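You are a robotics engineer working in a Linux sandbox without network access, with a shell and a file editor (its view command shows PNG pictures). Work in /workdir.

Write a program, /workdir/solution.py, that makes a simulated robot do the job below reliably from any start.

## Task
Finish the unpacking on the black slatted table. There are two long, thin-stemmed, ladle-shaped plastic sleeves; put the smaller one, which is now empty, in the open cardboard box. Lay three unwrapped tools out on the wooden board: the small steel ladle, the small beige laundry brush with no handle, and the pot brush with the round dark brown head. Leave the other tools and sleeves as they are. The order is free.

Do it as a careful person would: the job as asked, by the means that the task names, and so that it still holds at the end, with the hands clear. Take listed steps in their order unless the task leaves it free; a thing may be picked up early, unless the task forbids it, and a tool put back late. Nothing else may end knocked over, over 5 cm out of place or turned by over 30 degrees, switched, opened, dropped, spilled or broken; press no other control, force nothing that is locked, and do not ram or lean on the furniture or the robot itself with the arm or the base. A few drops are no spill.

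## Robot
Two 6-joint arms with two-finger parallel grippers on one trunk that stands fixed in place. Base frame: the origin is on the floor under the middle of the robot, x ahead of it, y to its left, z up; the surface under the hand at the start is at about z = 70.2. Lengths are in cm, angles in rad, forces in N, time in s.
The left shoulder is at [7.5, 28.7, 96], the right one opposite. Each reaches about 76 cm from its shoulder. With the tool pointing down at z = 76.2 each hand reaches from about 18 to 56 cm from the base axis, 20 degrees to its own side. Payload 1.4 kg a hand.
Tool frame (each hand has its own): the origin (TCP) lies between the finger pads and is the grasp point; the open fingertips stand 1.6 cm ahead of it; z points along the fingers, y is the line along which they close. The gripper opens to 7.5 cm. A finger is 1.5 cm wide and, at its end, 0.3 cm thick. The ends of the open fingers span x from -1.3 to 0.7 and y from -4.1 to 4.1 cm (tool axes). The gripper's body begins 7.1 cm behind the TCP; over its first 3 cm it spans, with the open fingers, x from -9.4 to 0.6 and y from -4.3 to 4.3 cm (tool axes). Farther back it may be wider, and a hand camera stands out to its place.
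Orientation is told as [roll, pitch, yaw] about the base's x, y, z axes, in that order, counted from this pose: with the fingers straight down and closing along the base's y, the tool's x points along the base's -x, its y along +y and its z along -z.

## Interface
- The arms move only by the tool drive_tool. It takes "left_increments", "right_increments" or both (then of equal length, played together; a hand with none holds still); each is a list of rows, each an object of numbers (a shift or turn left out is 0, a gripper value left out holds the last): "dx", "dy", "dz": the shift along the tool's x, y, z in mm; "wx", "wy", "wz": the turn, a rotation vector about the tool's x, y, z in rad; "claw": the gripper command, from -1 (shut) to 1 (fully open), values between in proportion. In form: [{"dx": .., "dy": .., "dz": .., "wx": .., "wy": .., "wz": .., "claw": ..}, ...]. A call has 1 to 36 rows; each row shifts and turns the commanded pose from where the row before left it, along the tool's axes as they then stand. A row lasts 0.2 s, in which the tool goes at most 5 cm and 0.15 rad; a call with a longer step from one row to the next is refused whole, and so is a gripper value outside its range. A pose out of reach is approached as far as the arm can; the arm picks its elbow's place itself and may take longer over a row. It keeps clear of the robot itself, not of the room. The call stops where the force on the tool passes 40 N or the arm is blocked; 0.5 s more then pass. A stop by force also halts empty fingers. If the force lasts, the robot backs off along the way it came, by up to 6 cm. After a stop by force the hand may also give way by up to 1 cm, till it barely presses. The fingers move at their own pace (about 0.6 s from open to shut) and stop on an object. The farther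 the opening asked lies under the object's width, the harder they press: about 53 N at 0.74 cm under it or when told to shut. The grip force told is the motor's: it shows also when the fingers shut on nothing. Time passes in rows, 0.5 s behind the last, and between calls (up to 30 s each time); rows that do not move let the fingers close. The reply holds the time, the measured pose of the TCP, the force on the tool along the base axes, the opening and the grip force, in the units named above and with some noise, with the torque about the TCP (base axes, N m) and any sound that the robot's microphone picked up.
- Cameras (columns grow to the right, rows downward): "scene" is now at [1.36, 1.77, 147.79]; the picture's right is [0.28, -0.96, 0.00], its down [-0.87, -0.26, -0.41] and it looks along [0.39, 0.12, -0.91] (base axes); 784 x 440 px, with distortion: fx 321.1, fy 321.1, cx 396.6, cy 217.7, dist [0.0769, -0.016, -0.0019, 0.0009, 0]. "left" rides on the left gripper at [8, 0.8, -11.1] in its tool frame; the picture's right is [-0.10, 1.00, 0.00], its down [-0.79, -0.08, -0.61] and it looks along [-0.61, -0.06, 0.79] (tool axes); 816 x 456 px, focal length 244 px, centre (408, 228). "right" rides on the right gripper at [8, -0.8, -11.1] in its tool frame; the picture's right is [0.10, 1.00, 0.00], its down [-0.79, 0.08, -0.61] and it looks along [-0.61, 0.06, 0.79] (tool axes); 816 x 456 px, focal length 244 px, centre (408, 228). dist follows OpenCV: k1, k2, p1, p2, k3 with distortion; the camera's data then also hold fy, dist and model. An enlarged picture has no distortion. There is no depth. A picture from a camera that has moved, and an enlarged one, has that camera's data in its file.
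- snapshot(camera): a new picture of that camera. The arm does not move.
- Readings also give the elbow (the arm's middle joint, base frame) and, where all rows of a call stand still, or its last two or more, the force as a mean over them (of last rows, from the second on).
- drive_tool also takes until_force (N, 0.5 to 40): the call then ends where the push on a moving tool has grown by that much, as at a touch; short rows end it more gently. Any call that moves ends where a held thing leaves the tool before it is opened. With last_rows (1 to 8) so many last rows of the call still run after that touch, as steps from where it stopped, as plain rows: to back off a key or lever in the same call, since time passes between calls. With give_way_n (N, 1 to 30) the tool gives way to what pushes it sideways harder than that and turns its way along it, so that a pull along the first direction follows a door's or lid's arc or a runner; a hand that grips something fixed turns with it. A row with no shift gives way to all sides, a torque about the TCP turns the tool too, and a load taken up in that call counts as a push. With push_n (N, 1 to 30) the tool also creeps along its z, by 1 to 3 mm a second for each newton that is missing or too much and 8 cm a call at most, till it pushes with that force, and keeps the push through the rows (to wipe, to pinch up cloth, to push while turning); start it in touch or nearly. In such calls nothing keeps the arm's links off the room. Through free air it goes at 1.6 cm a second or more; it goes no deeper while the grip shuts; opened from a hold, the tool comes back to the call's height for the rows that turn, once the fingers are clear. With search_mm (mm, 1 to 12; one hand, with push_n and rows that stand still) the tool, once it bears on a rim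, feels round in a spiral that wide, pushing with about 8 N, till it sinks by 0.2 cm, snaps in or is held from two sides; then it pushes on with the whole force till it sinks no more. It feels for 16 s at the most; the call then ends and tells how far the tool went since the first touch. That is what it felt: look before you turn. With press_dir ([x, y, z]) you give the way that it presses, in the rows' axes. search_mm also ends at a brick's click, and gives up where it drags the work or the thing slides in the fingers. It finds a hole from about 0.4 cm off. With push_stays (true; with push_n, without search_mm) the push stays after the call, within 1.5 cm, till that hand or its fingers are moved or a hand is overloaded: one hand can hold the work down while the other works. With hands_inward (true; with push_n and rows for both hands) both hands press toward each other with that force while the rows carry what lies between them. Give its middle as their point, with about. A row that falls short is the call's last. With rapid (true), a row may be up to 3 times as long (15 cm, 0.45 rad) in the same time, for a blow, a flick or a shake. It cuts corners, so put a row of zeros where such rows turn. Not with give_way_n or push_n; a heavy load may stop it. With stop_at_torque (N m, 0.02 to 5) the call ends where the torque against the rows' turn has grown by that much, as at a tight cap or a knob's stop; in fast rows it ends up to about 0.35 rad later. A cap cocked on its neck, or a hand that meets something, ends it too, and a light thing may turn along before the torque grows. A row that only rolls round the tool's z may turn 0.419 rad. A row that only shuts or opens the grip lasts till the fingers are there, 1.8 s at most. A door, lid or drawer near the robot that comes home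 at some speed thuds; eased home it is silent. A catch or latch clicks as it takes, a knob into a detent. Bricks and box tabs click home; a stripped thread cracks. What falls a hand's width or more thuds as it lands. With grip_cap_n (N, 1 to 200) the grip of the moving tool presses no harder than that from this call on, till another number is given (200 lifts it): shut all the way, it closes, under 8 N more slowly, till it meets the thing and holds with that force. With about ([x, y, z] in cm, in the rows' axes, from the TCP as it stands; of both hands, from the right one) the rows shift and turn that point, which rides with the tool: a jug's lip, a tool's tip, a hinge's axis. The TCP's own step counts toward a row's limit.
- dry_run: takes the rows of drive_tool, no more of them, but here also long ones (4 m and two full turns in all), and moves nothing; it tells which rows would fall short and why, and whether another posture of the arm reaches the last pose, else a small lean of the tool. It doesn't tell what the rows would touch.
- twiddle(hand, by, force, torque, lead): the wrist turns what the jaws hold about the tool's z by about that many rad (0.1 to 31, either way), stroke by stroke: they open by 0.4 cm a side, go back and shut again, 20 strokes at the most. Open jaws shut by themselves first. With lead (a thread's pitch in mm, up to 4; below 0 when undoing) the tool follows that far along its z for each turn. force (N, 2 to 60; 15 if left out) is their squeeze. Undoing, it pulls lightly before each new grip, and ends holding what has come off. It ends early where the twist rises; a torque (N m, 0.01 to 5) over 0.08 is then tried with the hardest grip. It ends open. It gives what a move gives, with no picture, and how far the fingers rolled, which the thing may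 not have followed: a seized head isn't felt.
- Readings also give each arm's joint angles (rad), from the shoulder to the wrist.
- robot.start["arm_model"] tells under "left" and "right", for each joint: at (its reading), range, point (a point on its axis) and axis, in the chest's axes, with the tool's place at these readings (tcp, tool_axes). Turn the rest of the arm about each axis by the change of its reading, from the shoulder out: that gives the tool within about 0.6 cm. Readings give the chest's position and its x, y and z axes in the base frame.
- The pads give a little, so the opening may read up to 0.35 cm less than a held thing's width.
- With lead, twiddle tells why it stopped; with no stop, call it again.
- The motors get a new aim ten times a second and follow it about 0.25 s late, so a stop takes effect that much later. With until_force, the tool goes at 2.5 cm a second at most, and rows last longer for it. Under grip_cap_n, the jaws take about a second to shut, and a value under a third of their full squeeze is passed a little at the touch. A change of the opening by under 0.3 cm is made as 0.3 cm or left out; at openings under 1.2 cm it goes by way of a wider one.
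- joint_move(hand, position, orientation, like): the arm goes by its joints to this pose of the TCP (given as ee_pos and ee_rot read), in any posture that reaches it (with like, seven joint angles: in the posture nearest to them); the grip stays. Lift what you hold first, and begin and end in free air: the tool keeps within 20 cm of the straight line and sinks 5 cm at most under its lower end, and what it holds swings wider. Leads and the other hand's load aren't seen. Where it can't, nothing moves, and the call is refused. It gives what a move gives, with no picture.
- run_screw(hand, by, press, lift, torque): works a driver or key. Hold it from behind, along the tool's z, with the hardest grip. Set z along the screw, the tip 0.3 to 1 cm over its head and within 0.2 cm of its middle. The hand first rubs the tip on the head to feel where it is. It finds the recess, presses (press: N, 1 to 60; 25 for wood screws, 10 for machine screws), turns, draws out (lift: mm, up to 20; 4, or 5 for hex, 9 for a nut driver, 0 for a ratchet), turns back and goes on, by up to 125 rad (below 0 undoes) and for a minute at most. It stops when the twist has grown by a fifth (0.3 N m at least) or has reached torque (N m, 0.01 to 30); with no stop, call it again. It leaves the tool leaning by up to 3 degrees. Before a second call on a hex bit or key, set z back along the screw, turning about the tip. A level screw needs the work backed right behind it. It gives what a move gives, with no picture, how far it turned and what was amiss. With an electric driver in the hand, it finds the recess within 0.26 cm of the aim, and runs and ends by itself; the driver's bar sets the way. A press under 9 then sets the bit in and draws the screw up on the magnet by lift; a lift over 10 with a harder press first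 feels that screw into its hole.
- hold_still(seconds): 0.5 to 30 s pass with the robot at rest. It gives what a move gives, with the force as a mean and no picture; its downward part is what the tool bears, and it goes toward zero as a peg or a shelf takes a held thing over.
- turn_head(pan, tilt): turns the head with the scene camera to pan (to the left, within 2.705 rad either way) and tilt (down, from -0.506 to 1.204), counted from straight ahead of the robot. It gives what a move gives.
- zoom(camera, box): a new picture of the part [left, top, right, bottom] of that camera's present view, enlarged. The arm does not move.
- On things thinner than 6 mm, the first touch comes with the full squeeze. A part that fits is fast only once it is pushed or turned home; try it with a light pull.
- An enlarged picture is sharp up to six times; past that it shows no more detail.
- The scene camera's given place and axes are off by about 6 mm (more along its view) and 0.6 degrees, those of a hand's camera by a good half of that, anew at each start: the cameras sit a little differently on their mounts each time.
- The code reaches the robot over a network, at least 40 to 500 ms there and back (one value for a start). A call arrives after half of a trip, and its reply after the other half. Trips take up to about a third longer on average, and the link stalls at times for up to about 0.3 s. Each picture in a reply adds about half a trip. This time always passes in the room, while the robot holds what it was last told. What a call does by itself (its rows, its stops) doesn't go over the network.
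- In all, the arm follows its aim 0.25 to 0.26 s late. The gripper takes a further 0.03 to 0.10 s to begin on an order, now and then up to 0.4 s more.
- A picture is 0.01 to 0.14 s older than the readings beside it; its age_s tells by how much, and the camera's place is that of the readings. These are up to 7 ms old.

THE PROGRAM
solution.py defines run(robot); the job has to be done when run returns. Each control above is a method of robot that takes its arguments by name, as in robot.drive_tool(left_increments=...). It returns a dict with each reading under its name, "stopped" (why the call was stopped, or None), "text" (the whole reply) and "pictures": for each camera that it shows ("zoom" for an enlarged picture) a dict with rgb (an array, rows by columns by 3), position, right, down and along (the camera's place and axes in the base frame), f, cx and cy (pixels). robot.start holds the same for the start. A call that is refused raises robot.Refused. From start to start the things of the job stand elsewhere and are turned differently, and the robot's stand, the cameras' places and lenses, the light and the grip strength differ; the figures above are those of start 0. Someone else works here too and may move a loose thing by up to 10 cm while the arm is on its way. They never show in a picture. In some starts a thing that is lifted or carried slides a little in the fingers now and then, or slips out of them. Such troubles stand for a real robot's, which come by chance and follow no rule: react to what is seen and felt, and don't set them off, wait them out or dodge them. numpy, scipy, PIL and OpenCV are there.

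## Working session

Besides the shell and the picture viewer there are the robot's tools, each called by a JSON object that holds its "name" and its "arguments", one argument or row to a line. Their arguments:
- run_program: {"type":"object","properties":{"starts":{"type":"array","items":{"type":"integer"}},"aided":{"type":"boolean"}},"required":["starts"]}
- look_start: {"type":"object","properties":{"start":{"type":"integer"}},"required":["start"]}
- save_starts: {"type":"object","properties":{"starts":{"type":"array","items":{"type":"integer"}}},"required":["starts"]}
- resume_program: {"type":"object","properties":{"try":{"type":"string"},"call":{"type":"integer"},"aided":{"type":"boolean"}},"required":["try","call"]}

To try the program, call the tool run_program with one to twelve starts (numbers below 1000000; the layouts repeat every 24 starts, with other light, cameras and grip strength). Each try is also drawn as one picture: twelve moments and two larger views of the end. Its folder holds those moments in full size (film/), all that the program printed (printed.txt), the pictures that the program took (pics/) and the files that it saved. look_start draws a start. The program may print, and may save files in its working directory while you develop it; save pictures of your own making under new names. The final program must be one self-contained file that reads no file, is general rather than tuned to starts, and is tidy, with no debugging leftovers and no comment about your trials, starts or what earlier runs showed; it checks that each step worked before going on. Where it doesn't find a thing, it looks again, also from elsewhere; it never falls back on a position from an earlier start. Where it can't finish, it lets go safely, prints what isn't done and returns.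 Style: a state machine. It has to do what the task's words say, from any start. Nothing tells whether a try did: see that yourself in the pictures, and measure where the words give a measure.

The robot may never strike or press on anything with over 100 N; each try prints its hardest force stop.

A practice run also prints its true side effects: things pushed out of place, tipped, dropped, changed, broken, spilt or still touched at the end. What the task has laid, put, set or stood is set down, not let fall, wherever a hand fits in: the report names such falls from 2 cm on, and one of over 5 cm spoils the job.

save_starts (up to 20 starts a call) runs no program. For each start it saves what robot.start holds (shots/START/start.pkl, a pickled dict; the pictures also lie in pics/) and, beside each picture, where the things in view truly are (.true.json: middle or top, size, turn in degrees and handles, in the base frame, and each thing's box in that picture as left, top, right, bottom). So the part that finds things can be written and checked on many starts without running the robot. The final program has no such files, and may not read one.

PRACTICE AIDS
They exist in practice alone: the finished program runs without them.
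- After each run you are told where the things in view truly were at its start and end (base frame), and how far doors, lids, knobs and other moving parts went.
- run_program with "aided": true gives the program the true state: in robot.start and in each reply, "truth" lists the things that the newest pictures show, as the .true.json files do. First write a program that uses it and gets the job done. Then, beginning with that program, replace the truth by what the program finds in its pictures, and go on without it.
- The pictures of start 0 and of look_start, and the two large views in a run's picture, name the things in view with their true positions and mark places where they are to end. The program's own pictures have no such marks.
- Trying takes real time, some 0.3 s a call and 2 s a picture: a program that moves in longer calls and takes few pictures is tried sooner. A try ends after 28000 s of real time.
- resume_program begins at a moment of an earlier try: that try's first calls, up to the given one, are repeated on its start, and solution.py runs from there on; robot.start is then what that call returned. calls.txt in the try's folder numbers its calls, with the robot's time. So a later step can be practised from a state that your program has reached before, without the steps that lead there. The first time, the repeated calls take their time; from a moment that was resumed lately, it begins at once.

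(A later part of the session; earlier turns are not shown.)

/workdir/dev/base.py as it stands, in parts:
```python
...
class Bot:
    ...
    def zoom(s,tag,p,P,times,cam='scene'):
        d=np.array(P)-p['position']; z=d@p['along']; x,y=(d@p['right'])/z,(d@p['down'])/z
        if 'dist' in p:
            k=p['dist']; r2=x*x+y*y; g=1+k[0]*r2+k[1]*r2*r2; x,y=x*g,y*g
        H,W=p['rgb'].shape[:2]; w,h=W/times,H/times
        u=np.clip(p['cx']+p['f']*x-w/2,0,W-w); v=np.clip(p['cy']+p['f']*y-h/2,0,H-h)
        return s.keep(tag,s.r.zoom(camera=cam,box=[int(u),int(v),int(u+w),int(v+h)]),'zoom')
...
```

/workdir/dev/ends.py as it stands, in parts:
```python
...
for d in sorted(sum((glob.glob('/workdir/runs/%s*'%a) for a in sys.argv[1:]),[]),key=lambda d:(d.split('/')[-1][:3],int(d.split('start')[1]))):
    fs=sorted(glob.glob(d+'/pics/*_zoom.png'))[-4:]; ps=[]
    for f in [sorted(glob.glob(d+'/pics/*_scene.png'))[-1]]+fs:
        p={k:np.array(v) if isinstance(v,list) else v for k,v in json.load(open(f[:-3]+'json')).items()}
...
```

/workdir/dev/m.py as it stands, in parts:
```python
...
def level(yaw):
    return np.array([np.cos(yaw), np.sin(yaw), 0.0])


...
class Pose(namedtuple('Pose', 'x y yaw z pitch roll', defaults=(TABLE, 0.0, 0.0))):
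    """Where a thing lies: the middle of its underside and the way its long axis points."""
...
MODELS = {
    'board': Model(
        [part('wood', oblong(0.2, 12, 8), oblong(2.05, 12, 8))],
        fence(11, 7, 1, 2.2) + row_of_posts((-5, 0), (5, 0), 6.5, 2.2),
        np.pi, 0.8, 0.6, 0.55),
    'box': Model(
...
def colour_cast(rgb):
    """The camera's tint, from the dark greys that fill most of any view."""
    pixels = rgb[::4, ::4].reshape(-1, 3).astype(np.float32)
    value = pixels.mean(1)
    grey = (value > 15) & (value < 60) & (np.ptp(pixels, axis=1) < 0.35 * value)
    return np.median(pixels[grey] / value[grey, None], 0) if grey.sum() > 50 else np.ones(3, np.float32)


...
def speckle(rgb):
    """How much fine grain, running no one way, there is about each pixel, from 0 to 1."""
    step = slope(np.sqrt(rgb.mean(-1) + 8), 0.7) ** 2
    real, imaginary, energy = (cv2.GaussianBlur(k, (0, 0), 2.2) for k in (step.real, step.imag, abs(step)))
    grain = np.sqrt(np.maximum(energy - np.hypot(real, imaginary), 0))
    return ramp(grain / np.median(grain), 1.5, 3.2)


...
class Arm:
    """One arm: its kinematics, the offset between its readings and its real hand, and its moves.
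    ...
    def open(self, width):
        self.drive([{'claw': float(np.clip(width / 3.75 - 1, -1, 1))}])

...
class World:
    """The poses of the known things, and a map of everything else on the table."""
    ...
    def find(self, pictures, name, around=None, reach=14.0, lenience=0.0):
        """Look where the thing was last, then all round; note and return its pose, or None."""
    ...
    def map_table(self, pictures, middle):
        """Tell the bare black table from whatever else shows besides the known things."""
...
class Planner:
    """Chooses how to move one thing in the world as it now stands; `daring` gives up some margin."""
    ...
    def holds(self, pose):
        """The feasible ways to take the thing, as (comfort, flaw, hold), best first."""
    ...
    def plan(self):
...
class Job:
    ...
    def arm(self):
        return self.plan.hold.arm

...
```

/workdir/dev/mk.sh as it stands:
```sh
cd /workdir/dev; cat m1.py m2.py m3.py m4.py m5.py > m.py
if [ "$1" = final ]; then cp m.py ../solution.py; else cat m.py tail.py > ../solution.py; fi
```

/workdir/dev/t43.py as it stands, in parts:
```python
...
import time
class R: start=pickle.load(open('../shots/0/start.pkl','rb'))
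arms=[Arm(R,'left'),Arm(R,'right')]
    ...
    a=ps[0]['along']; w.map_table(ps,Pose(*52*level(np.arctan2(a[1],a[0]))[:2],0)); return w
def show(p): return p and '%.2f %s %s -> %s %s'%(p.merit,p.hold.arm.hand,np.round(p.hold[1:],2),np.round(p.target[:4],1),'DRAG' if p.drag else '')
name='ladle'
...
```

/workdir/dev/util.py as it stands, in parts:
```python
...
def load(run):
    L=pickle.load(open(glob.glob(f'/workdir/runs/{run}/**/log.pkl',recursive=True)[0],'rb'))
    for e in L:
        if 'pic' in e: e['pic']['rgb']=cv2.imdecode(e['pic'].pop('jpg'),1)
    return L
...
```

View /workdir/runs/078_start161/film.png

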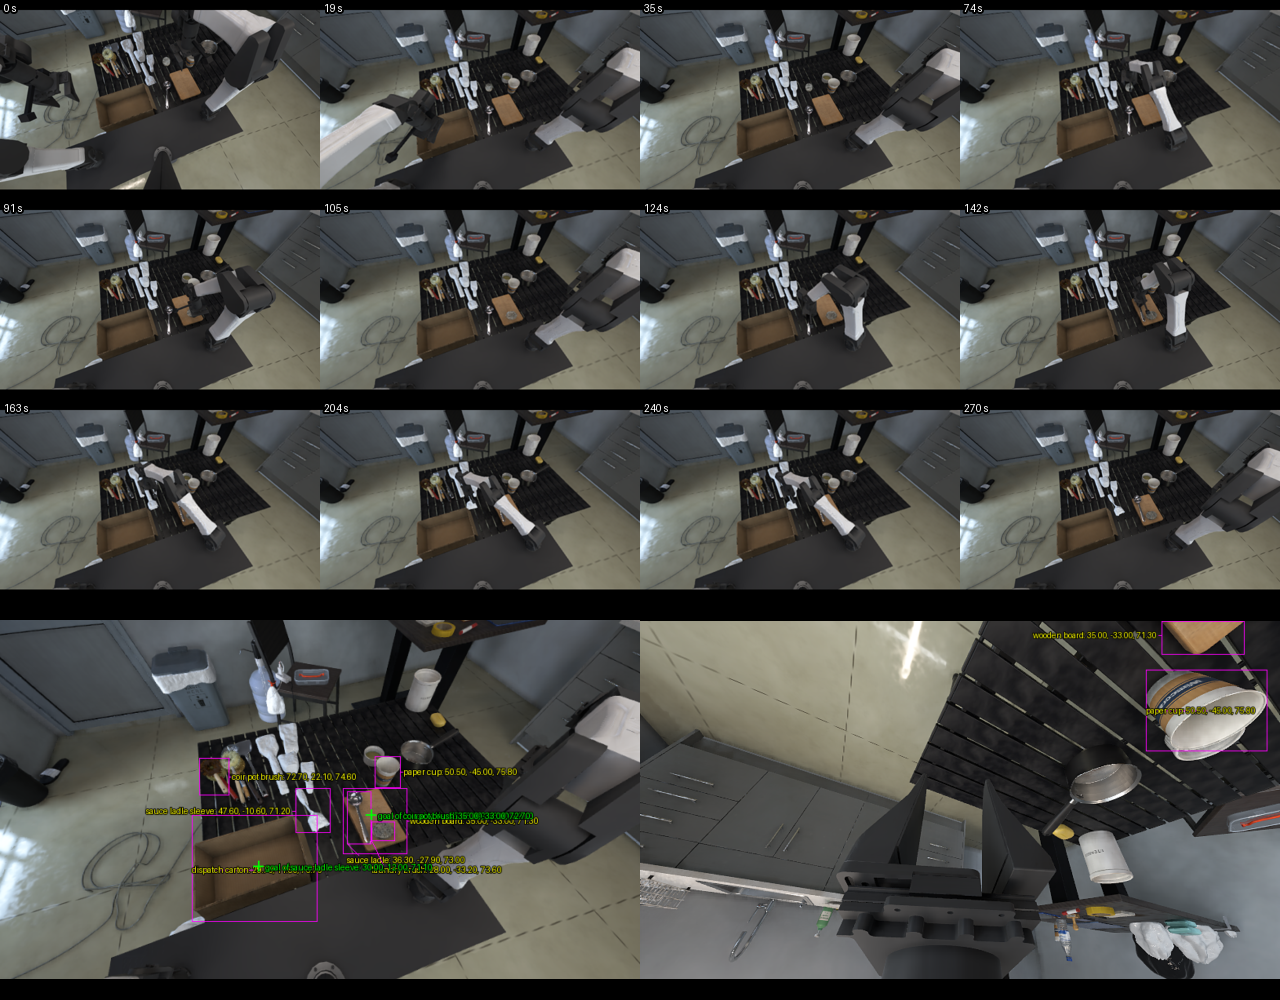

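View /workdir/pics/ends078.png

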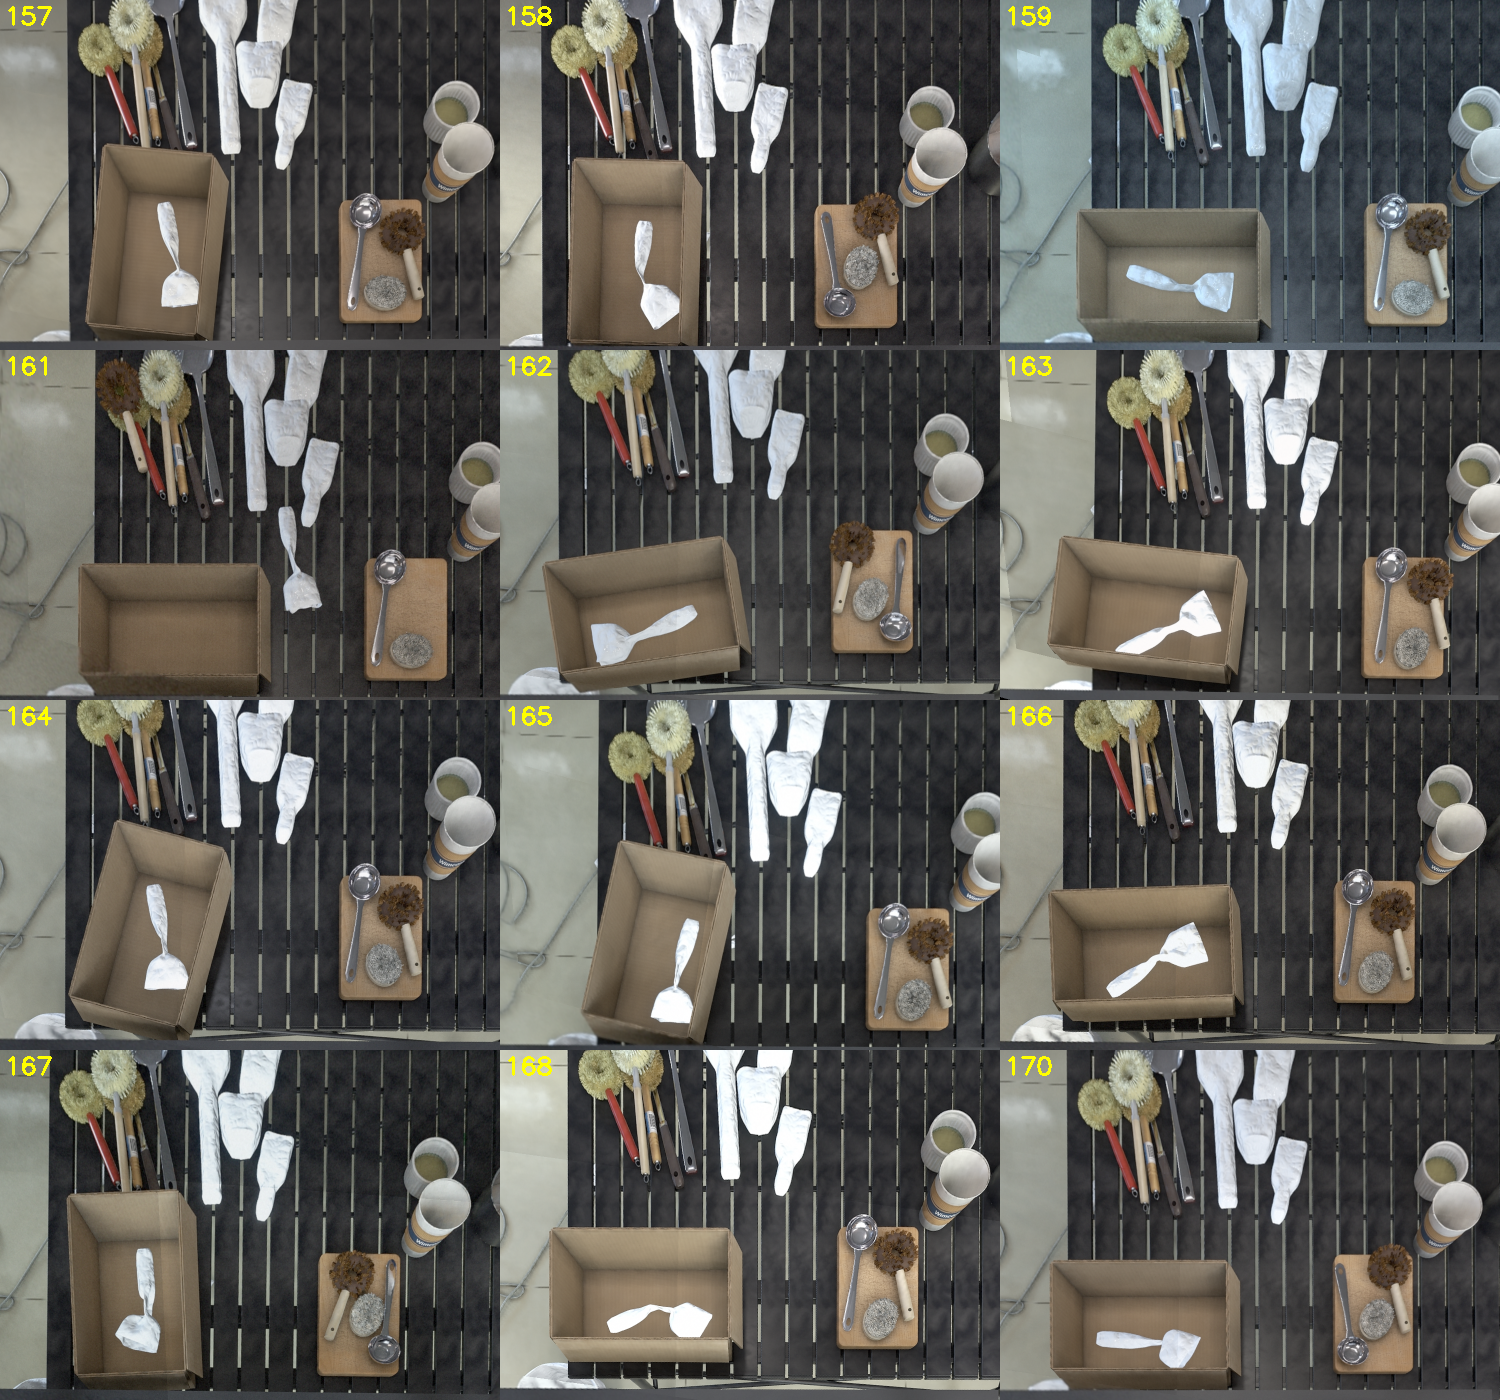

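```bash
cd /workdir/dev && sh mk.sh
```

```text
(no output)
```

{"name": "run_program", "arguments": {
  "starts": [161],
  "aided": true
}}

```text
start 161: the program ran to its end; ended at 488 s after 237 calls; force stops 0; side effects: none; picture: runs/079_start161/film.png
truly, at the start (base frame, cm): sauce ladle sleeve middle [54.9, -8.5, 70.9]; dispatch carton middle [29.7, 11.8, 76.7], turned -90.0 degrees; sauce ladle middle [31.1, -17.0, 70.8], turned -21.0 degrees; wooden board middle [35.0, -33.0, 71.3], turned 0.0 degrees; laundry brush middle [59.4, -27.6, 71.4], turned -21.0 degrees; coir pot brush middle [72.7, 22.1, 74.6], turned 16.0 degrees; paper cup middle [50.5, -45.0, 75.8], turned -90.0 degrees
truly, at the end (base frame, cm): sauce ladle sleeve middle [30.6, 10.0, 71.8]; dispatch carton middle [29.7, 11.8, 76.7], turned -90.0 degrees; sauce ladle middle [36.4, -27.9, 73.0], turned -6.0 degrees; wooden board middle [35.0, -33.0, 71.3], turned 0.0 degrees; laundry brush middle [27.9, -33.1, 73.6], turned -101.0 degrees; coir pot brush middle [36.5, -37.0, 74.0], turned 15.0 degrees; paper cup middle [50.5, -45.0, 75.8], turned -90.0 degrees
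Interrupted in align: the hand does not see the pot brush
Interrupted in align: the hand does not see the pot brush
Interrupted in align: the hand does not see the pot brush
Interrupted in align: the hand does not see the pot brush
Interrupted in align: the hand does not see the pot brush
Done: the sleeve is in the box, the tools on the board.
```

```bash
cd /workdir && cp dev/final78.py solution.py; grep -n "" runs/079_start161/log.txt | sed -n '/plan sleeve/,$p' | cut -d: -f2- | cut -c1-230 | head -150
```

```text
 78 161.1   plan sleeve  right merit 0.55 place -2.0 head 0 lean 10 -> [30.1 12.0 75.7 70.8] cpu 0.0
 78 161.1 APPROACH
 80 174.0 ALIGN
 81 175.2     settle [52.8 -8.2 78.2] off tool-xy/z [0.07 -0.01 -0.04] rot [-0.1 -0.3 0.0] lag [0.3 0.1 0.8]
 82 175.2   find#34 hand sleeve [0.79] [55.6 -7.3 4.0 70.2] err [0.5 1.2 0.5]
 85 180.1     settle [53.6 -7.4 75.6] off tool-xy/z [-0.10 -0.00 -0.50] rot [0.1 0.2 0.2] lag [-0.0 -0.1 -0.4]
 86 180.1   find#35 hand sleeve [0.77] [55.9 -7.3 4.0 70.2] err [0.8 1.2 0.5]
 89 184.2     settle [53.9 -7.4 75.6] off tool-xy/z [-0.06 -0.02 -0.19] rot [0.2 0.2 -0.1] lag [0.2 0.2 0.5]
 89 184.2 GRASP
 91 188.0     settle [53.9 -7.4 72.2] off tool-xy/z [0.11 0.00 0.14] rot [-0.1 -0.0 0.0] lag [0.3 0.2 0.5]
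 92 189.8     shut pinch 0.2 3.6
 92 189.8 TRY_LIFT
 93 192.2   shut rise 3.4 squeeze 3.9
 93 192.2 CARRY
 96 204.7   moved#36 box stays 0.45 [0.49]  err [0.4 0.2 -0.0]
 96 204.7 SET_DOWN
 97 207.5     settle [29.6 10.2 87.9] off tool-xy/z [-0.04 -0.02 0.15] rot [0.4 -0.1 0.2] lag [0.1 -0.1 -0.5]
 99 213.5     settle [29.6 10.2 74.9] off tool-xy/z [-0.16 0.13 -0.32] rot [-0.2 0.3 -0.1] lag [-0.0 0.2 0.4]
100 214.7     settle [29.6 10.2 73.5] off tool-xy/z [-0.21 -0.01 0.09] rot [-0.3 0.6 0.1] lag [-0.1 -0.0 0.5]
101 214.7   moved#37 box stays 0.44 [0.44]  err [0.4 0.2 -0.0]
103 219.4 LOOK_IN_BOX
105 221.3   boxed True
105 221.3 SURVEY
111 229.5   find#38 head board [0.86] [34.8 -32.5 -0.0 70.2] err [-0.2 0.5 -0.0]
111 229.5   find#39 head box [0.88] [30.1 12.0 90.0 70.2] err [0.4 0.2 -0.0]
111 229.5   find#40 head cup [0.82] [50.1 -44.4 0.0 70.2] err [-0.4 0.6 -1.7]
111 229.5   find#41 head sleeve [] [30.1 12.0 90.0 70.8] err [0.0 1.4 14.6]
111 229.5   find#42 head ladle [0.55] [35.5 -27.3 -5.6 72.4] err [-0.9 0.6 1.4]
111 229.5   find#43 head laundry brush [0.87] [27.9 -32.8 71.7 72.4] err [-0.0 0.3 -7.3]
111 229.5   find#44 head pot brush [0.69] [72.9 22.4 15.1 73.1] err [-0.3 0.1 -0.9]
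111 229.5 CHOOSE
111 229.5   plan pot brush  left merit 1.46 place -3.5 head 0 lean 46 -> [38.0 -15.0 0.0 70.2] cpu 0.7
111 229.5 APPROACH
113 242.3 ALIGN
114 243.5     settle [69.0 21.3 80.2] off tool-xy/z [-0.10 0.10 -0.31] rot [-0.1 0.1 -0.1] lag [0.2 0.2 0.8]
115 243.5   fit#45 [72.9 21.6 15.7 73.0 14.0] err [-0.3 -0.7 -0.3]
118 247.9     settle [69.1 20.5 77.7] off tool-xy/z [0.01 -0.01 -0.10] rot [-0.1 0.0 0.1] lag [-0.2 0.1 0.3]
119 247.9   fit#46 [72.9 21.6 16.0 72.9 14.5] err [-0.2 -0.6 -0.0]
119 247.9     settle [69.1 20.5 77.6] off tool-xy/z [-0.01 -0.03 0.02] rot [0.1 0.0 0.3] lag [-0.2 0.1 0.3]
119 247.9 GRASP
121 252.2     settle [69.1 20.5 74.2] off tool-xy/z [0.07 -0.14 0.16] rot [0.0 -0.5 -0.1] lag [0.1 -0.1 0.5]
122 254.2     shut 1.84
122 254.2 CARRY
125 269.9   swing#47 [0.0 -3.5] true tilt 1
125 269.9 SET_DOWN
127 277.4     settle [34.6 -15.0 74.3] off tool-xy/z [-0.08 0.17 -0.33] rot [-0.3 -0.0 -0.0] lag [-0.4 -0.1 0.1]
131 282.2     settle [34.6 -15.0 72.0] off tool-xy/z [0.30 -0.34 0.52] rot [0.6 -0.9 -0.1] lag [0.8 -1.2 2.2]
134 287.0 SURVEY
141 297.1   find#48 head board [0.86] [34.8 -32.5 -0.0 70.2] err [-0.2 0.5 -0.0]
141 297.1   find#49 head box [0.88] [30.1 12.0 90.0 70.2] err [0.4 0.2 -0.0]
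141 297.1   find#50 head cup [0.83] [50.1 -44.4 0.0 70.2] err [-0.4 0.6 -1.7]
141 297.1   find#51 head sleeve [] [30.1 12.0 90.0 70.8] err [0.0 1.4 14.6]
141 297.1   find#52 head ladle [0.55] [35.5 -27.3 -5.6 72.4] err [-0.9 0.6 1.4]
141 297.1   find#53 head laundry brush [0.87] [27.9 -32.8 74.7 72.4] err [-0.0 0.3 -4.3]
141 297.1   find#54 head pot brush [0.62] [38.2 -14.6 -6.0 70.2] err [-0.1 0.3 0.0]
141 297.1 CHOOSE
141 297.1   plan pot brush  right merit 0.99 place -3.5 head 0 lean 10 -> [35.9 -37.0 14.1 72.4] cpu 0.3
141 297.1 APPROACH
143 308.1 ALIGN
144 309.1     settle [34.8 -14.2 78.4] off tool-xy/z [-0.09 -0.06 -0.13] rot [0.1 0.0 -0.1] lag [0.2 0.0 0.3]
145 309.1   fit#55 None 
145 309.1   find#56 hand pot brush [0.01, 0.44] [29.6 -15.1 -6.1 70.2] err [0.3 1.1 -0.1]
145 309.1   fit#57 None 
145 309.1 PRINT Interrupted in align: the hand does not see the pot brush
145 309.1 RECOVER
147 317.9 SURVEY
153 323.4   find#58 head board [0.85] [34.8 -32.5 -0.0 70.2] err [-0.2 0.5 -0.0]
153 323.4   find#59 head box [0.87] [30.1 12.0 90.0 70.2] err [0.4 0.2 -0.0]
153 323.4   find#60 head cup [0.82] [50.1 -44.4 0.0 70.2] err [-0.4 0.6 -1.7]
153 323.4   find#61 head sleeve [] [30.1 12.0 90.0 70.8] err [0.0 1.4 14.6]
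153 323.4   find#62 head ladle [0.54] [35.5 -27.2 -5.6 72.4] err [-0.9 0.7 0.4]
153 323.4   find#63 head laundry brush [0.87] [27.9 -32.8 71.7 72.4] err [-0.0 0.3 -7.3]
153 323.4   find#64 head pot brush [0.63] [29.2 -16.0 -6.1 70.2] err [-0.1 0.2 -0.1]
153 323.4 CHOOSE
153 323.4   plan pot brush  right merit 0.88 place -3.5 head 0 lean -20 -> [35.9 -36.9 14.1 72.4] cpu 0.3
153 323.4 APPROACH
155 333.9 ALIGN
156 334.9     settle [25.7 -15.6 78.4] off tool-xy/z [-0.05 -0.07 -0.08] rot [0.0 0.1 0.2] lag [0.4 -0.0 0.1]
157 334.9   fit#65 [28.5 -14.9 -5.2 70.2 -0.0] err [-0.8 1.3 0.8]
159 338.5     settle [25.0 -14.6 75.8] off tool-xy/z [-0.02 0.12 -0.02] rot [-0.0 0.0 0.3] lag [0.4 0.0 0.3]
160 338.5   fit#66 None 
160 338.5   find#67 hand pot brush [0.54] [28.0 -14.9 -5.2 70.2] err [-1.3 1.3 0.8]
160 338.5   fit#68 None 
160 338.5 PRINT Interrupted in align: the hand does not see the pot brush
160 338.5 RECOVER
162 345.7 SURVEY
168 351.1   find#69 head board [0.86] [34.8 -32.5 -0.0 70.2] err [-0.2 0.5 -0.0]
168 351.1   find#70 head box [0.87] [30.1 12.0 90.0 70.2] err [0.4 0.2 -0.0]
168 351.1   find#71 head cup [0.81] [50.1 -44.4 0.0 70.2] err [-0.4 0.6 -1.7]
168 351.1   find#72 head sleeve [] [30.1 12.0 90.0 70.8] err [0.0 1.4 14.6]
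168 351.1   find#73 head ladle [0.54] [35.5 -27.3 -5.6 72.4] err [-0.9 0.6 0.4]
168 351.1   find#74 head laundry brush [0.87] [27.9 -32.8 74.7 72.4] err [-0.0 0.3 -4.3]
168 351.1   find#75 head pot brush [0.61] [29.2 -16.1 -6.2 70.2] err [-0.1 0.1 -0.2]
168 351.1 CHOOSE
168 351.1   plan pot brush  right merit 0.58 place -3.5 head 0 lean -20 -> [35.9 -37.0 14.1 72.4] cpu 0.3
168 351.1 APPROACH
170 361.9 ALIGN
171 363.1     settle [25.7 -15.7 78.4] off tool-xy/z [-0.07 0.06 -0.11] rot [0.1 0.3 -0.0] lag [0.6 -0.1 0.1]
172 363.1   fit#76 [28.5 -14.9 -5.3 70.2 -0.0] err [-0.8 1.3 0.7]
173 365.7     settle [25.0 -14.6 75.8] off tool-xy/z [-0.10 0.02 0.09] rot [0.0 0.1 0.1] lag [0.5 -0.1 0.2]
174 365.7   fit#77 None 
174 365.7   find#78 hand pot brush [0.54] [27.9 -14.8 -5.3 70.2] err [-1.4 1.4 0.7]
174 365.7   fit#79 None 
174 365.7 PRINT Interrupted in align: the hand does not see the pot brush
174 365.7 RECOVER
176 372.5 SURVEY
182 377.9   find#80 head board [0.86] [34.8 -32.5 -0.0 70.2] err [-0.2 0.5 -0.0]
182 377.9   find#81 head box [0.88] [30.1 12.0 90.0 70.2] err [0.4 0.2 -0.0]
182 377.9   find#82 head cup [0.82] [50.1 -44.4 0.0 70.2] err [-0.4 0.6 -1.7]
182 377.9   find#83 head sleeve [] [30.1 12.0 90.0 70.8] err [0.0 1.4 14.6]
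182 377.9   find#84 head ladle [0.54] [35.5 -27.2 -5.6 72.4] err [-0.9 0.7 0.4]
182 377.9   find#85 head laundry brush [0.86] [27.9 -32.8 71.7 72.4] err [-0.0 0.3 -7.3]
182 377.9   find#86 head pot brush [0.63] [29.3 -16.0 -6.3 70.2] err [-0.0 0.2 -0.3]
182 377.9 CHOOSE
182 377.9   plan pot brush  right merit 0.55 place -4.8 head 0 lean -20 -> [36.1 -37.0 14.1 72.4] cpu 0.3
182 377.9 APPROACH
184 388.4 ALIGN
185 389.4     settle [24.5 -15.5 78.4] off tool-xy/z [-0.08 -0.06 -0.12] rot [0.4 -0.1 -0.1] lag [0.3 -0.2 0.2]
186 389.4   fit#87 [28.5 -14.9 -5.1 70.2 -0.0] err [-0.8 1.3 0.9]
188 393.2     settle [23.7 -14.4 75.8] off tool-xy/z [0.02 0.05 -0.01] rot [-0.2 -0.0 0.0] lag [0.5 -0.2 0.2]
189 393.2   fit#88 None 
189 393.2   find#89 hand pot brush [0.47] [27.7 -14.8 -5.1 70.2] err [-1.6 1.4 0.9]
189 393.2   fit#90 None 
189 393.2 PRINT Interrupted in align: the hand does not see the pot brush
189 393.2 RECOVER
191 400.3 SURVEY
197 406.0   find#91 head board [0.86] [34.8 -32.5 -0.0 70.2] err [-0.2 0.5 -0.0]
197 406.0   find#92 head box [0.87] [30.1 12.0 90.0 70.2] err [0.4 0.2 -0.0]
197 406.0   find#93 head cup [0.82] [50.1 -44.4 0.0 70.2] err [-0.4 0.6 -1.7]
197 406.0   find#94 head sleeve [] [30.1 12.0 90.0 70.8] err [0.0 1.4 14.6]
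197 406.0   find#95 head ladle [0.54] [35.5 -27.3 -5.6 72.4] err [-0.9 0.6 0.4]
197 406.0   find#96 head laundry brush [0.86] [27.9 -32.8 74.7 72.4] err [-0.0 0.3 -4.3]
197 406.0   find#97 head pot brush [0.62] [29.3 -16.1 -7.1 70.2] err [0.0 0.1 -1.1]
197 406.0 CHOOSE
197 406.0   plan pot brush  right merit 0.29 place -4.8 head 0 lean -20 -> [36.2 -37.0 14.1 72.4] cpu 0.4
197 406.0 APPROACH
199 416.6 ALIGN
200 417.6     settle [24.5 -15.5 78.4] off tool-xy/z [0.09 0.01 -0.09] rot [0.2 -0.0 0.0] lag [0.4 -0.0 0.2]
201 417.6   fit#98 [28.5 -14.9 -5.0 70.2 0.0] err [-0.8 1.3 1.0]
202 420.1     settle [23.7 -14.4 75.8] off tool-xy/z [0.13 -0.06 0.03] rot [-0.2 0.2 0.2] lag [0.6 -0.1 0.2]
203 420.1   fit#99 None 
203 420.1   find#100 hand pot brush [0.47] [27.7 -14.8 -5.0 70.2] err [-1.6 1.4 1.0]
203 420.1   fit#101 None 
203 420.1 PRINT Interrupted in align: the hand does not see the pot brush
203 420.1 RECOVER
205 427.4 SURVEY
211 432.9   find#102 head board [0.86] [34.8 -32.5 -0.0 70.2] err [-0.2 0.5 -0.0]
211 432.9   find#103 head box [0.88] [30.1 12.0 90.0 70.2] err [0.4 0.2 -0.0]
211 432.9   find#104 head cup [0.82] [50.1 -44.4 0.0 70.2] err [-0.4 0.6 -1.7]
211 432.9   find#105 head sleeve [] [30.1 12.0 90.0 70.8] err [0.0 1.4 14.6]
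```

```bash
cd /workdir/dev; sed -n '/find#108/,$p' ../runs/079_start161/log.txt | cut -c1-200 | head -30; python fv.py 079_start161 55 65 66 67 87 88
```

```text
211 432.9   find#108 head pot brush [0.63] [29.2 -16.1 -7.0 70.2] err [-0.1 0.1 -1.0]
211 432.9 CHOOSE
211 432.9   plan pot brush  right merit 0.28 place -3.5 head 0 lean -20 -> [35.9 -37.0 14.1 72.4] cpu 0.3
211 432.9 APPROACH
213 443.5 ALIGN
214 444.5     settle [25.7 -15.6 78.4] off tool-xy/z [-0.17 0.03 -0.07] rot [0.1 -0.1 -0.2] lag [0.4 -0.1 0.2]
215 444.5   fit#109 [28.5 -14.9 -5.7 70.2 -0.0] err [-0.8 1.3 0.3]
217 448.1     settle [25.0 -14.6 75.8] off tool-xy/z [-0.10 -0.01 -0.11] rot [0.2 0.3 0.1] lag [0.4 -0.2 0.1]
218 448.1   fit#110 [28.5 -14.8 -4.9 70.2 -0.0] err [-0.8 1.4 1.1]
218 448.1     settle [25.0 -14.5 75.8] off tool-xy/z [-0.04 -0.03 -0.11] rot [-0.1 0.3 0.8] lag [0.4 -0.2 0.1]
218 448.1 GRASP
221 453.6     settle [25.0 -14.5 72.4] off tool-xy/z [0.07 0.16 -0.06] rot [-0.3 -0.1 -0.1] lag [0.3 0.1 0.2]
222 455.8     shut 1.85
222 455.8 CARRY
225 467.9   swing#111 [0.0 -3.5] true tilt 2
226 467.9   moved#112 board stays 0.57 [0.56]  err [-0.2 0.5 -0.0]
226 467.9 SET_DOWN
227 475.1     settle [32.6 -37.8 76.5] off tool-xy/z [0.07 -0.18 0.04] rot [-0.2 -0.2 0.3] lag [0.4 -0.0 0.4]
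228 476.7     settle [32.6 -37.8 74.2] off tool-xy/z [0.02 -0.03 -0.17] rot [-0.3 0.4 0.0] lag [0.4 -0.1 0.2]
229 476.7   moved#113 board stays 0.61 [0.61]  err [-0.2 0.5 -0.0]
231 481.1 SURVEY
237 485.7   find#114 head board [0.84] [34.8 -32.5 -0.0 70.2] err [-0.2 0.5 -0.0]
237 485.7   find#115 head box [0.87] [30.1 12.0 90.0 70.2] err [0.4 0.2 -0.0]
237 485.7   find#116 head cup [0.82] [50.1 -44.4 0.0 70.2] err [-0.4 0.6 -1.7]
237 485.7   find#117 head sleeve [] [30.1 12.0 90.0 70.8] err [0.0 1.4 14.6]
237 485.7   find#118 head ladle [0.55] [35.5 -27.3 -5.6 72.4] err [-0.9 0.6 0.4]
237 485.7   find#119 head laundry brush [0.87] [27.9 -32.8 71.7 72.4] err [-0.0 0.3 -7.3]
237 485.7   find#120 head pot brush [0.61] [36.2 -36.5 16.1 72.4] err [-0.3 0.5 1.1]
237 485.7 CHOOSE
237 485.7 FINISH
```

View /workdir/pics/a.png

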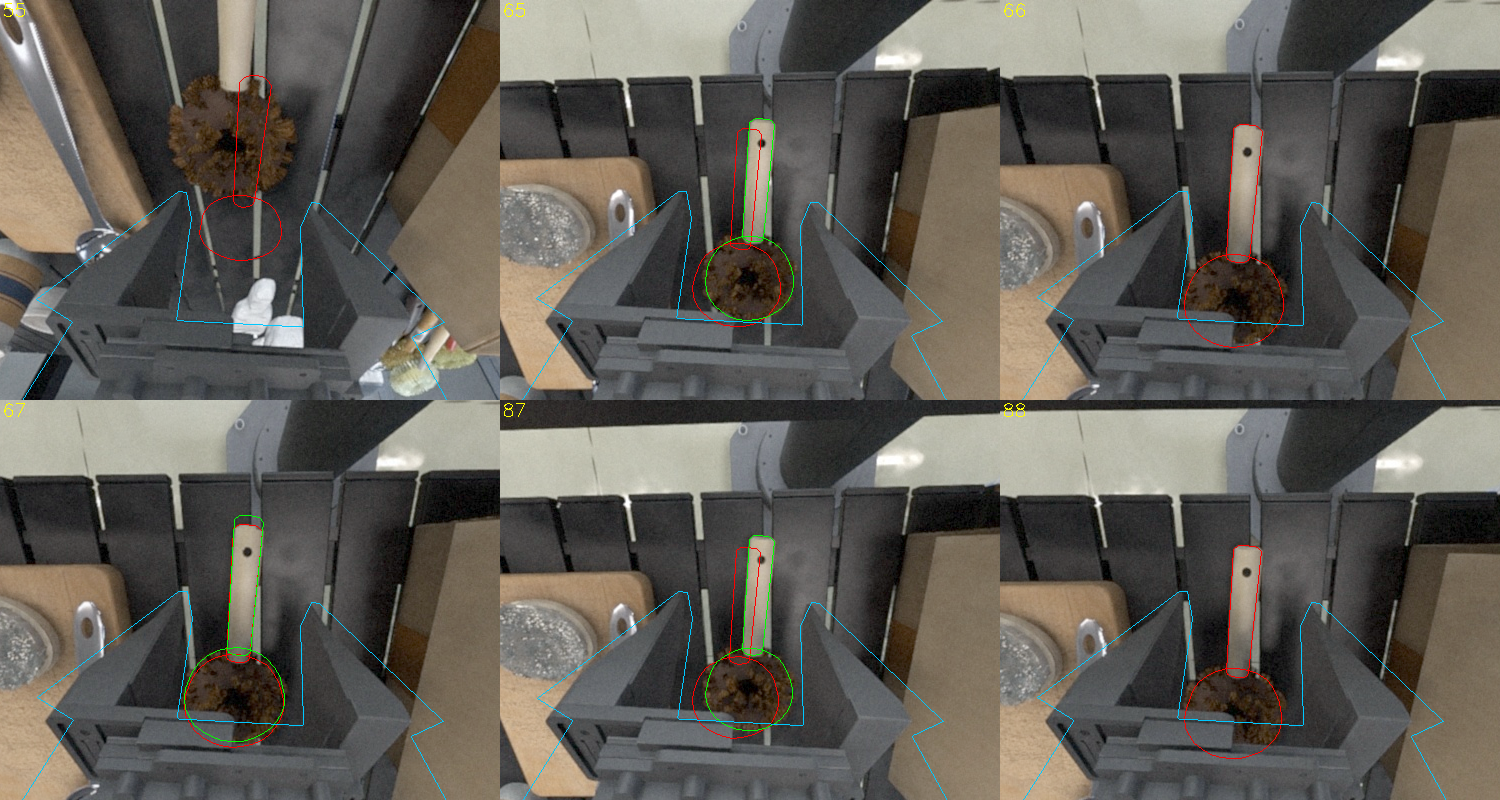

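```bash
cd /workdir/runs; for f in 0[4-7]*/log.txt; do r=$(grep -E "shut pinch|shut rise|RETAKE" $f | awk '{ if ($3=="RETAKE") printf "R "; else if ($4=="pinch") printf "[%s/%s ", $5,$6; else printf "^%s/%s] ", $5,$7}'); n=$(echo "$r" | grep -o "\[" | wc -l); [ $n -gt 1 ] && echo "${f%/*} $r"; done; echo; cat 0[5-7]*/log.txt | grep "shut rise" | awk '{print $5, $7}' | sort -k2 -n | tr '\n' ';'
```

```text
075_start143 [0.2/0.1 [0.2/3.4 ^3.1/4.3] 
076_start121 [0.2/3.3 ^3.7/3.0] [0.2/1.2 ^3.7/0.9] 

3.1 0.6;3.2 0.8;3.7 0.9;3.0 1.1;3.4 1.2;3.3 1.6;2.7 1.8;3.8 1.9;3.1 2.1;2.8 2.8;3.7 3.0;3.2 3.1;3.1 3.2;3.9 3.4;3.4 3.5;3.6 3.5;3.5 3.6;3.4 3.9;3.7 4.0;2.8 4.1;3.1 4.1;3.4 4.1;3.7 4.1;3.0 4.3;3.1 4.3;3.8 4.4;3.6 5.2;3.1 5.3;
```

```bash
cd /workdir/dev; cat > t46.py <<'EOF'
from fv import *
import json,time
class R: start=pickle.load(open('../shots/0/start.pkl','rb'))
arms=[Arm(R,'left'),Arm(R,'right')]
d='/workdir/runs/078_start161'; ps=[]
for f in [sorted(glob.glob(d+'/pics/*_scene.png'))[-1]]+sorted(glob.glob(d+'/pics/*_zoom.png'))[-4:]:
    p={k:np.array(v) if isinstance(v,list) else v for k,v in json.load(open(f[:-3]+'json')).items()}
    p['rgb']=cv2.imread(f)[:,:,::-1].copy(); p['clear']=np.full(p['rgb'].shape[:2],255,np.uint8); p['cast']=ps[0]['cast'] if ps else colour_cast(p['rgb']); p['grain']=speckle(p['rgb']); p['sway']=.005; ps.append(p)
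a=ps[0]['along']; mid=Pose(*52*level(np.arctan2(a[1],a[0]))[:2],0); w=World()
for n in MODELS: print(n,w.find(ps,n,mid,55,0.2 if n=='sleeve' else 0))
w.map_table(ps,mid)
def show(p): return p and '%.2f %s %s -> %s %s'%(p.merit,p.hold.arm.hand,np.round(p.hold[1:],2),np.round(p.target[:4],1),'DRAG' if p.drag else '')
pickle.dump(w,open('/tmp/w161.pkl','wb'))
for name in ('sleeve','pot brush'):
  for dd in (0,.3):
    t=time.time(); pl=Planner(w,arms,name,dd); print(name,dd,len(pl.holds(w.poses[name])),len(pl.targets),show(pl.plan()),round(time.time()-t,1))
EOF
python t46.py
```

```text
board Pose(x=np.float64(34.245536783897556), y=np.float64(-33.523155895805274), yaw=np.float64(0.0), z=70.2, pitch=0.0, roll=0.0)
box Pose(x=np.float64(29.695536783897555), y=np.float64(11.451844104194723), yaw=np.float64(1.5747197551196592), z=70.2, pitch=0.0, roll=0.0)
cup Pose(x=np.float64(49.770536783897555), y=np.float64(-45.57315589580528), yaw=np.float64(0.0), z=70.2, pitch=0.0, roll=0.0)
sleeve Pose(x=np.float64(74.32053678389755), y=np.float64(-2.6231558958052776), yaw=np.float64(-3.115732014659643), z=70.2, pitch=0.0, roll=0.0)
ladle Pose(x=np.float64(34.996380311082625), y=np.float64(-28.157850460273735), yaw=np.float64(-0.10591884457987), z=72.4, pitch=0.0, roll=0.0)
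laundry brush Pose(x=np.float64(27.285856180309406), y=np.float64(-33.747741482588204), yaw=np.float64(1.2429203673205107), z=72.4, pitch=0.0, roll=0.0)
pot brush Pose(x=np.float64(72.45637543629373), y=np.float64(21.694658739610333), yaw=np.float64(0.2800934149601133), z=73.10000000000001, pitch=0.3, roll=0.0)
sleeve 0 0 1026 None 0.1
sleeve 0.3 0 1026 None 0.1
pot brush 0 14 80 None 2.6
pot brush 0.3 14 80 None 3.1
```

```bash
cd /workdir && cat > solution.py <<'EOF'
def run(robot):
    def show(tag, r):
        print(tag, {k[6:]: r[k] for k in ('right_ee_pos', 'right_force', 'right_opening', 'right_finger_force')}, r.get('stopped'))
        for t in r.get('truth') or []:
            if t['name'] == 'sauce ladle sleeve': print('   ', t)
    show('start', robot.start)
    show('snap', robot.snapshot(camera='right'))
    robot.snapshot(camera='scene')
    robot.zoom(camera='scene', box=[300, 90, 500, 240])
    robot.zoom(camera='right', box=[308, 120, 508, 320])
    for k in range(3):
        show('still', robot.hold_still(seconds=1.0))
    for w in (0.22, 0.25, 0.28):
        show('claw %.2f' % w, robot.drive_tool(right_increments=[{'claw': w / 3.75 - 1}] * 3))
    show('snap', robot.snapshot(camera='right'))
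EOF
```

```text
(no output)
```

{"name": "resume_program", "arguments": {
  "try": "078_start161",
  "call": 86,
  "aided": true
}}

```text
start 161: the program crashed; ended at 178 s after 1 calls; force stops 0; side effects: sauce ladle sleeve is still touched; picture: runs/080_start161/film.png
truly, at the start (base frame, cm): sauce ladle sleeve middle [54.9, -8.5, 70.9]; dispatch carton middle [29.7, 11.8, 76.7], turned -90.0 degrees; sauce ladle middle [31.1, -17.0, 70.8], turned -21.0 degrees; wooden board middle [35.0, -33.0, 71.3], turned 0.0 degrees; laundry brush middle [59.4, -27.6, 71.4], turned -21.0 degrees; coir pot brush middle [72.7, 22.1, 74.6], turned 16.0 degrees; paper cup middle [50.5, -45.0, 75.8], turned -90.0 degrees
truly, at the end (base frame, cm): sauce ladle sleeve middle [54.2, -8.0, 71.6]; dispatch carton middle [29.7, 11.8, 76.7], turned -90.0 degrees; sauce ladle middle [36.3, -27.9, 73.0], turned -7.0 degrees; wooden board middle [35.0, -33.0, 71.3], turned 0.0 degrees; laundry brush middle [28.0, -33.2, 73.6], turned -101.0 degrees; coir pot brush middle [72.7, 22.1, 74.6], turned 16.0 degrees; flat brush sleeve middle [62.8, -15.0, 71.0]; laundry brush sleeve middle [72.3, -8.9, 71.8]; ladle sleeve middle [74.9, -2.3, 71.1]; skimmer middle [74.2, 12.1, 71.3], turned 15.0 degrees; wok turner middle [77.0, 7.9, 71.1], turned 10.0 degrees; sisal pot brush middle [70.8, 13.4, 71.9], turned 9.0 degrees; nylon pot brush middle [69.8, 14.8, 73.9], turned 4.0 degrees; red-handled pot brush middle [70.6, 20.1, 71.6], turned 21.0 degrees; shoe brush sleeve middle [87.8, -12.7, 71.4]; paper cup middle [50.5, -45.0, 75.8], turned -90.0 degrees
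start {'ee_pos': [53.32, -7.48, 73.39], 'force': [2.6, 1.7, -7.9], 'opening': 0.2, 'finger_force': 3.2} None
    {'name': 'sauce ladle sleeve', 'centre': [54.2, -8.0, 71.6], 'corners': [[65.3, -6.6, 70.5], [44.6, -3.4, 72.7], [43.6, -11.8, 70.9], [65.3, -9.0, 70.3]], 'top_z': 74.3}
Traceback (most recent call last):
  File "solution.py", line 7, in run
    show('snap', robot.snapshot(camera='right'))
    ~~~~^^^^^^^^^^^^^^^^^^^^^^^^^^^^^^^^^^^^^^^^
  File "solution.py", line 3, in show
    print(tag, {k[6:]: r[k] for k in ('right_ee_pos', 'right_force', 'right_opening', 'right_finger_force')}, r.get('stopped'))
                       ~^^^
KeyError: 'right_ee_pos'
```

```bash
cd /workdir && cp dev/final78.py solution.py; ls -d runs/08*; ls runs/08*/pics
```

```text
runs/080_start161
109_right.json
109_right.png
```

```bash
cd /workdir && cat > solution.py <<'EOF'
import numpy as np
from scipy.spatial.transform import Rotation
def run(robot):
    def show(tag, r):
        print(tag, {k[6:]: r.get(k) for k in ('right_ee_pos', 'right_force', 'right_opening', 'right_finger_force')}, r.get('stopped'))
        for t in r.get('truth') or []:
            if t['name'] == 'sauce ladle sleeve' and tag in ('snap',): print('   ', t)
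        return r
    r = show('start', robot.start)
    for k in range(4):
        r = show('still', robot.hold_still(seconds=1.0))
    show('snap', robot.snapshot(camera='right'))
    A = Rotation.from_euler('xyz', r['right_ee_rot']).as_matrix() @ np.diag([-1, 1, -1])
    row = dict(zip(('dx', 'dy', 'dz'), map(float, A.T @ [0, 0, 2.0])))
    for k in range(4):
        show('up 2cm', robot.drive_tool(right_increments=[row] * 10))
    show('snap', robot.snapshot(camera='right'))
    row = dict(zip(('dx', 'dy', 'dz'), map(float, A.T @ [0, 0, 7.0])))
    show('up 5cm fast', robot.drive_tool(right_increments=[row] * 7))
    show('still', robot.hold_still(seconds=1.0))
EOF
```

```text
(no output)
```

{"name": "resume_program", "arguments": {
  "try": "078_start161",
  "call": 86,
  "aided": true
}}

```text
start 161: the program ran to its end; ended at 200 s after 12 calls; force stops 2, the hardest at 40 N; side effects: sauce ladle sleeve is still touched; picture: runs/081_start161/film.png
truly, at the start (base frame, cm): sauce ladle sleeve middle [54.9, -8.5, 70.9]; dispatch carton middle [29.7, 11.8, 76.7], turned -90.0 degrees; sauce ladle middle [31.1, -17.0, 70.8], turned -21.0 degrees; wooden board middle [35.0, -33.0, 71.3], turned 0.0 degrees; laundry brush middle [59.4, -27.6, 71.4], turned -21.0 degrees; coir pot brush middle [72.7, 22.1, 74.6], turned 16.0 degrees; paper cup middle [50.5, -45.0, 75.8], turned -90.0 degrees
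truly, at the end (base frame, cm): sauce ladle sleeve middle [54.2, -8.1, 71.8]; dispatch carton middle [29.7, 11.8, 76.7], turned -90.0 degrees; sauce ladle middle [36.3, -27.9, 73.0], turned -7.0 degrees; wooden board middle [35.0, -33.0, 71.3], turned 0.0 degrees; coir pot brush middle [72.7, 22.1, 74.6], turned 16.0 degrees; flat brush sleeve middle [62.8, -15.0, 71.0]; laundry brush sleeve middle [72.3, -8.9, 71.8]; ladle sleeve middle [74.9, -2.3, 71.1]; skimmer middle [74.2, 12.1, 71.3], turned 15.0 degrees; wok turner middle [77.0, 7.9, 71.1], turned 10.0 degrees; sisal pot brush middle [70.8, 13.4, 71.9], turned 9.0 degrees; nylon pot brush middle [69.8, 14.8, 73.9], turned 4.0 degrees; red-handled pot brush middle [70.6, 20.1, 71.6], turned 21.0 degrees; shoe brush sleeve middle [87.8, -12.7, 71.4]; paper cup middle [50.5, -45.0, 75.8], turned -90.0 degrees; oil dish middle [63.5, -46.5, 72.5], turned -90.0 degrees
start {'ee_pos': [53.32, -7.48, 73.39], 'force': [2.6, 1.7, -7.9], 'opening': 0.2, 'finger_force': 3.2} None
still {'ee_pos': [53.28, -7.49, 73.36], 'force': [2.4, 1.8, -7.3], 'opening': 0.2, 'finger_force': 4.0} None
still {'ee_pos': [53.26, -7.51, 73.37], 'force': [2.5, 0.5, -6.8], 'opening': 0.2, 'finger_force': 3.6} None
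still {'ee_pos': [53.26, -7.53, 73.4], 'force': [2.8, 0.7, -6.9], 'opening': 0.2, 'finger_force': 3.8} None
still {'ee_pos': [53.25, -7.54, 73.42], 'force': [2.7, 1.0, -6.7], 'opening': 0.2, 'finger_force': 3.7} None
snap {'ee_pos': None, 'force': None, 'opening': None, 'finger_force': None} None
    {'name': 'sauce ladle sleeve', 'centre': [54.2, -8.1, 71.7], 'corners': [[65.2, -6.6, 70.4], [44.6, -3.4, 72.8], [43.5, -11.8, 71.0], [65.2, -8.9, 70.2]], 'top_z': 74.4}
up 2cm {'ee_pos': [53.27, -7.6, 73.61], 'force': [-10.1, -4.0, -10.2], 'opening': 0.2, 'finger_force': 4.5} None
up 2cm {'ee_pos': [53.31, -7.45, 73.31], 'force': [-0.4, 0.3, -1.0], 'opening': 0.2, 'finger_force': 4.3} stopped in row 9 (right hand): the force on the tool passed its limit at 40 N (the readings are from after the stop); the commanded pose is now the measured one
up 2cm {'ee_pos': [53.19, -7.51, 73.44], 'force': [-6.1, -2.4, -4.6], 'opening': 0.2, 'finger_force': 4.3} None
up 2cm {'ee_pos': [53.21, -7.55, 73.61], 'force': [-14.3, -6.4, -8.0], 'opening': 0.2, 'finger_force': 4.1} None
snap {'ee_pos': None, 'force': None, 'opening': None, 'finger_force': None} None
    {'name': 'sauce ladle sleeve', 'centre': [54.2, -8.1, 71.8], 'corners': [[65.1, -6.6, 70.5], [44.7, -3.4, 73.0], [43.5, -11.8, 71.3], [65.1, -8.9, 70.2]], 'top_z': 74.6}
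up 5cm fast {'ee_pos': [53.3, -7.48, 73.41], 'force': [3.3, 1.3, -1.9], 'opening': 0.2, 'finger_force': 3.7} stopped in row 5 (right hand): the force on the tool passed its limit at 40 N (the readings are from after the stop); the commanded pose is now the measured one
still {'ee_pos': [53.31, -7.47, 73.41], 'force': [2.9, 1.3, -0.7], 'opening': 0.2, 'finger_force': 4.5} None
```

```bash
cd /workdir && cp dev/final78.py solution.py; ls runs/081*/pics
```

```text
115_right.json
115_right.png
121_right.json
121_right.png
```

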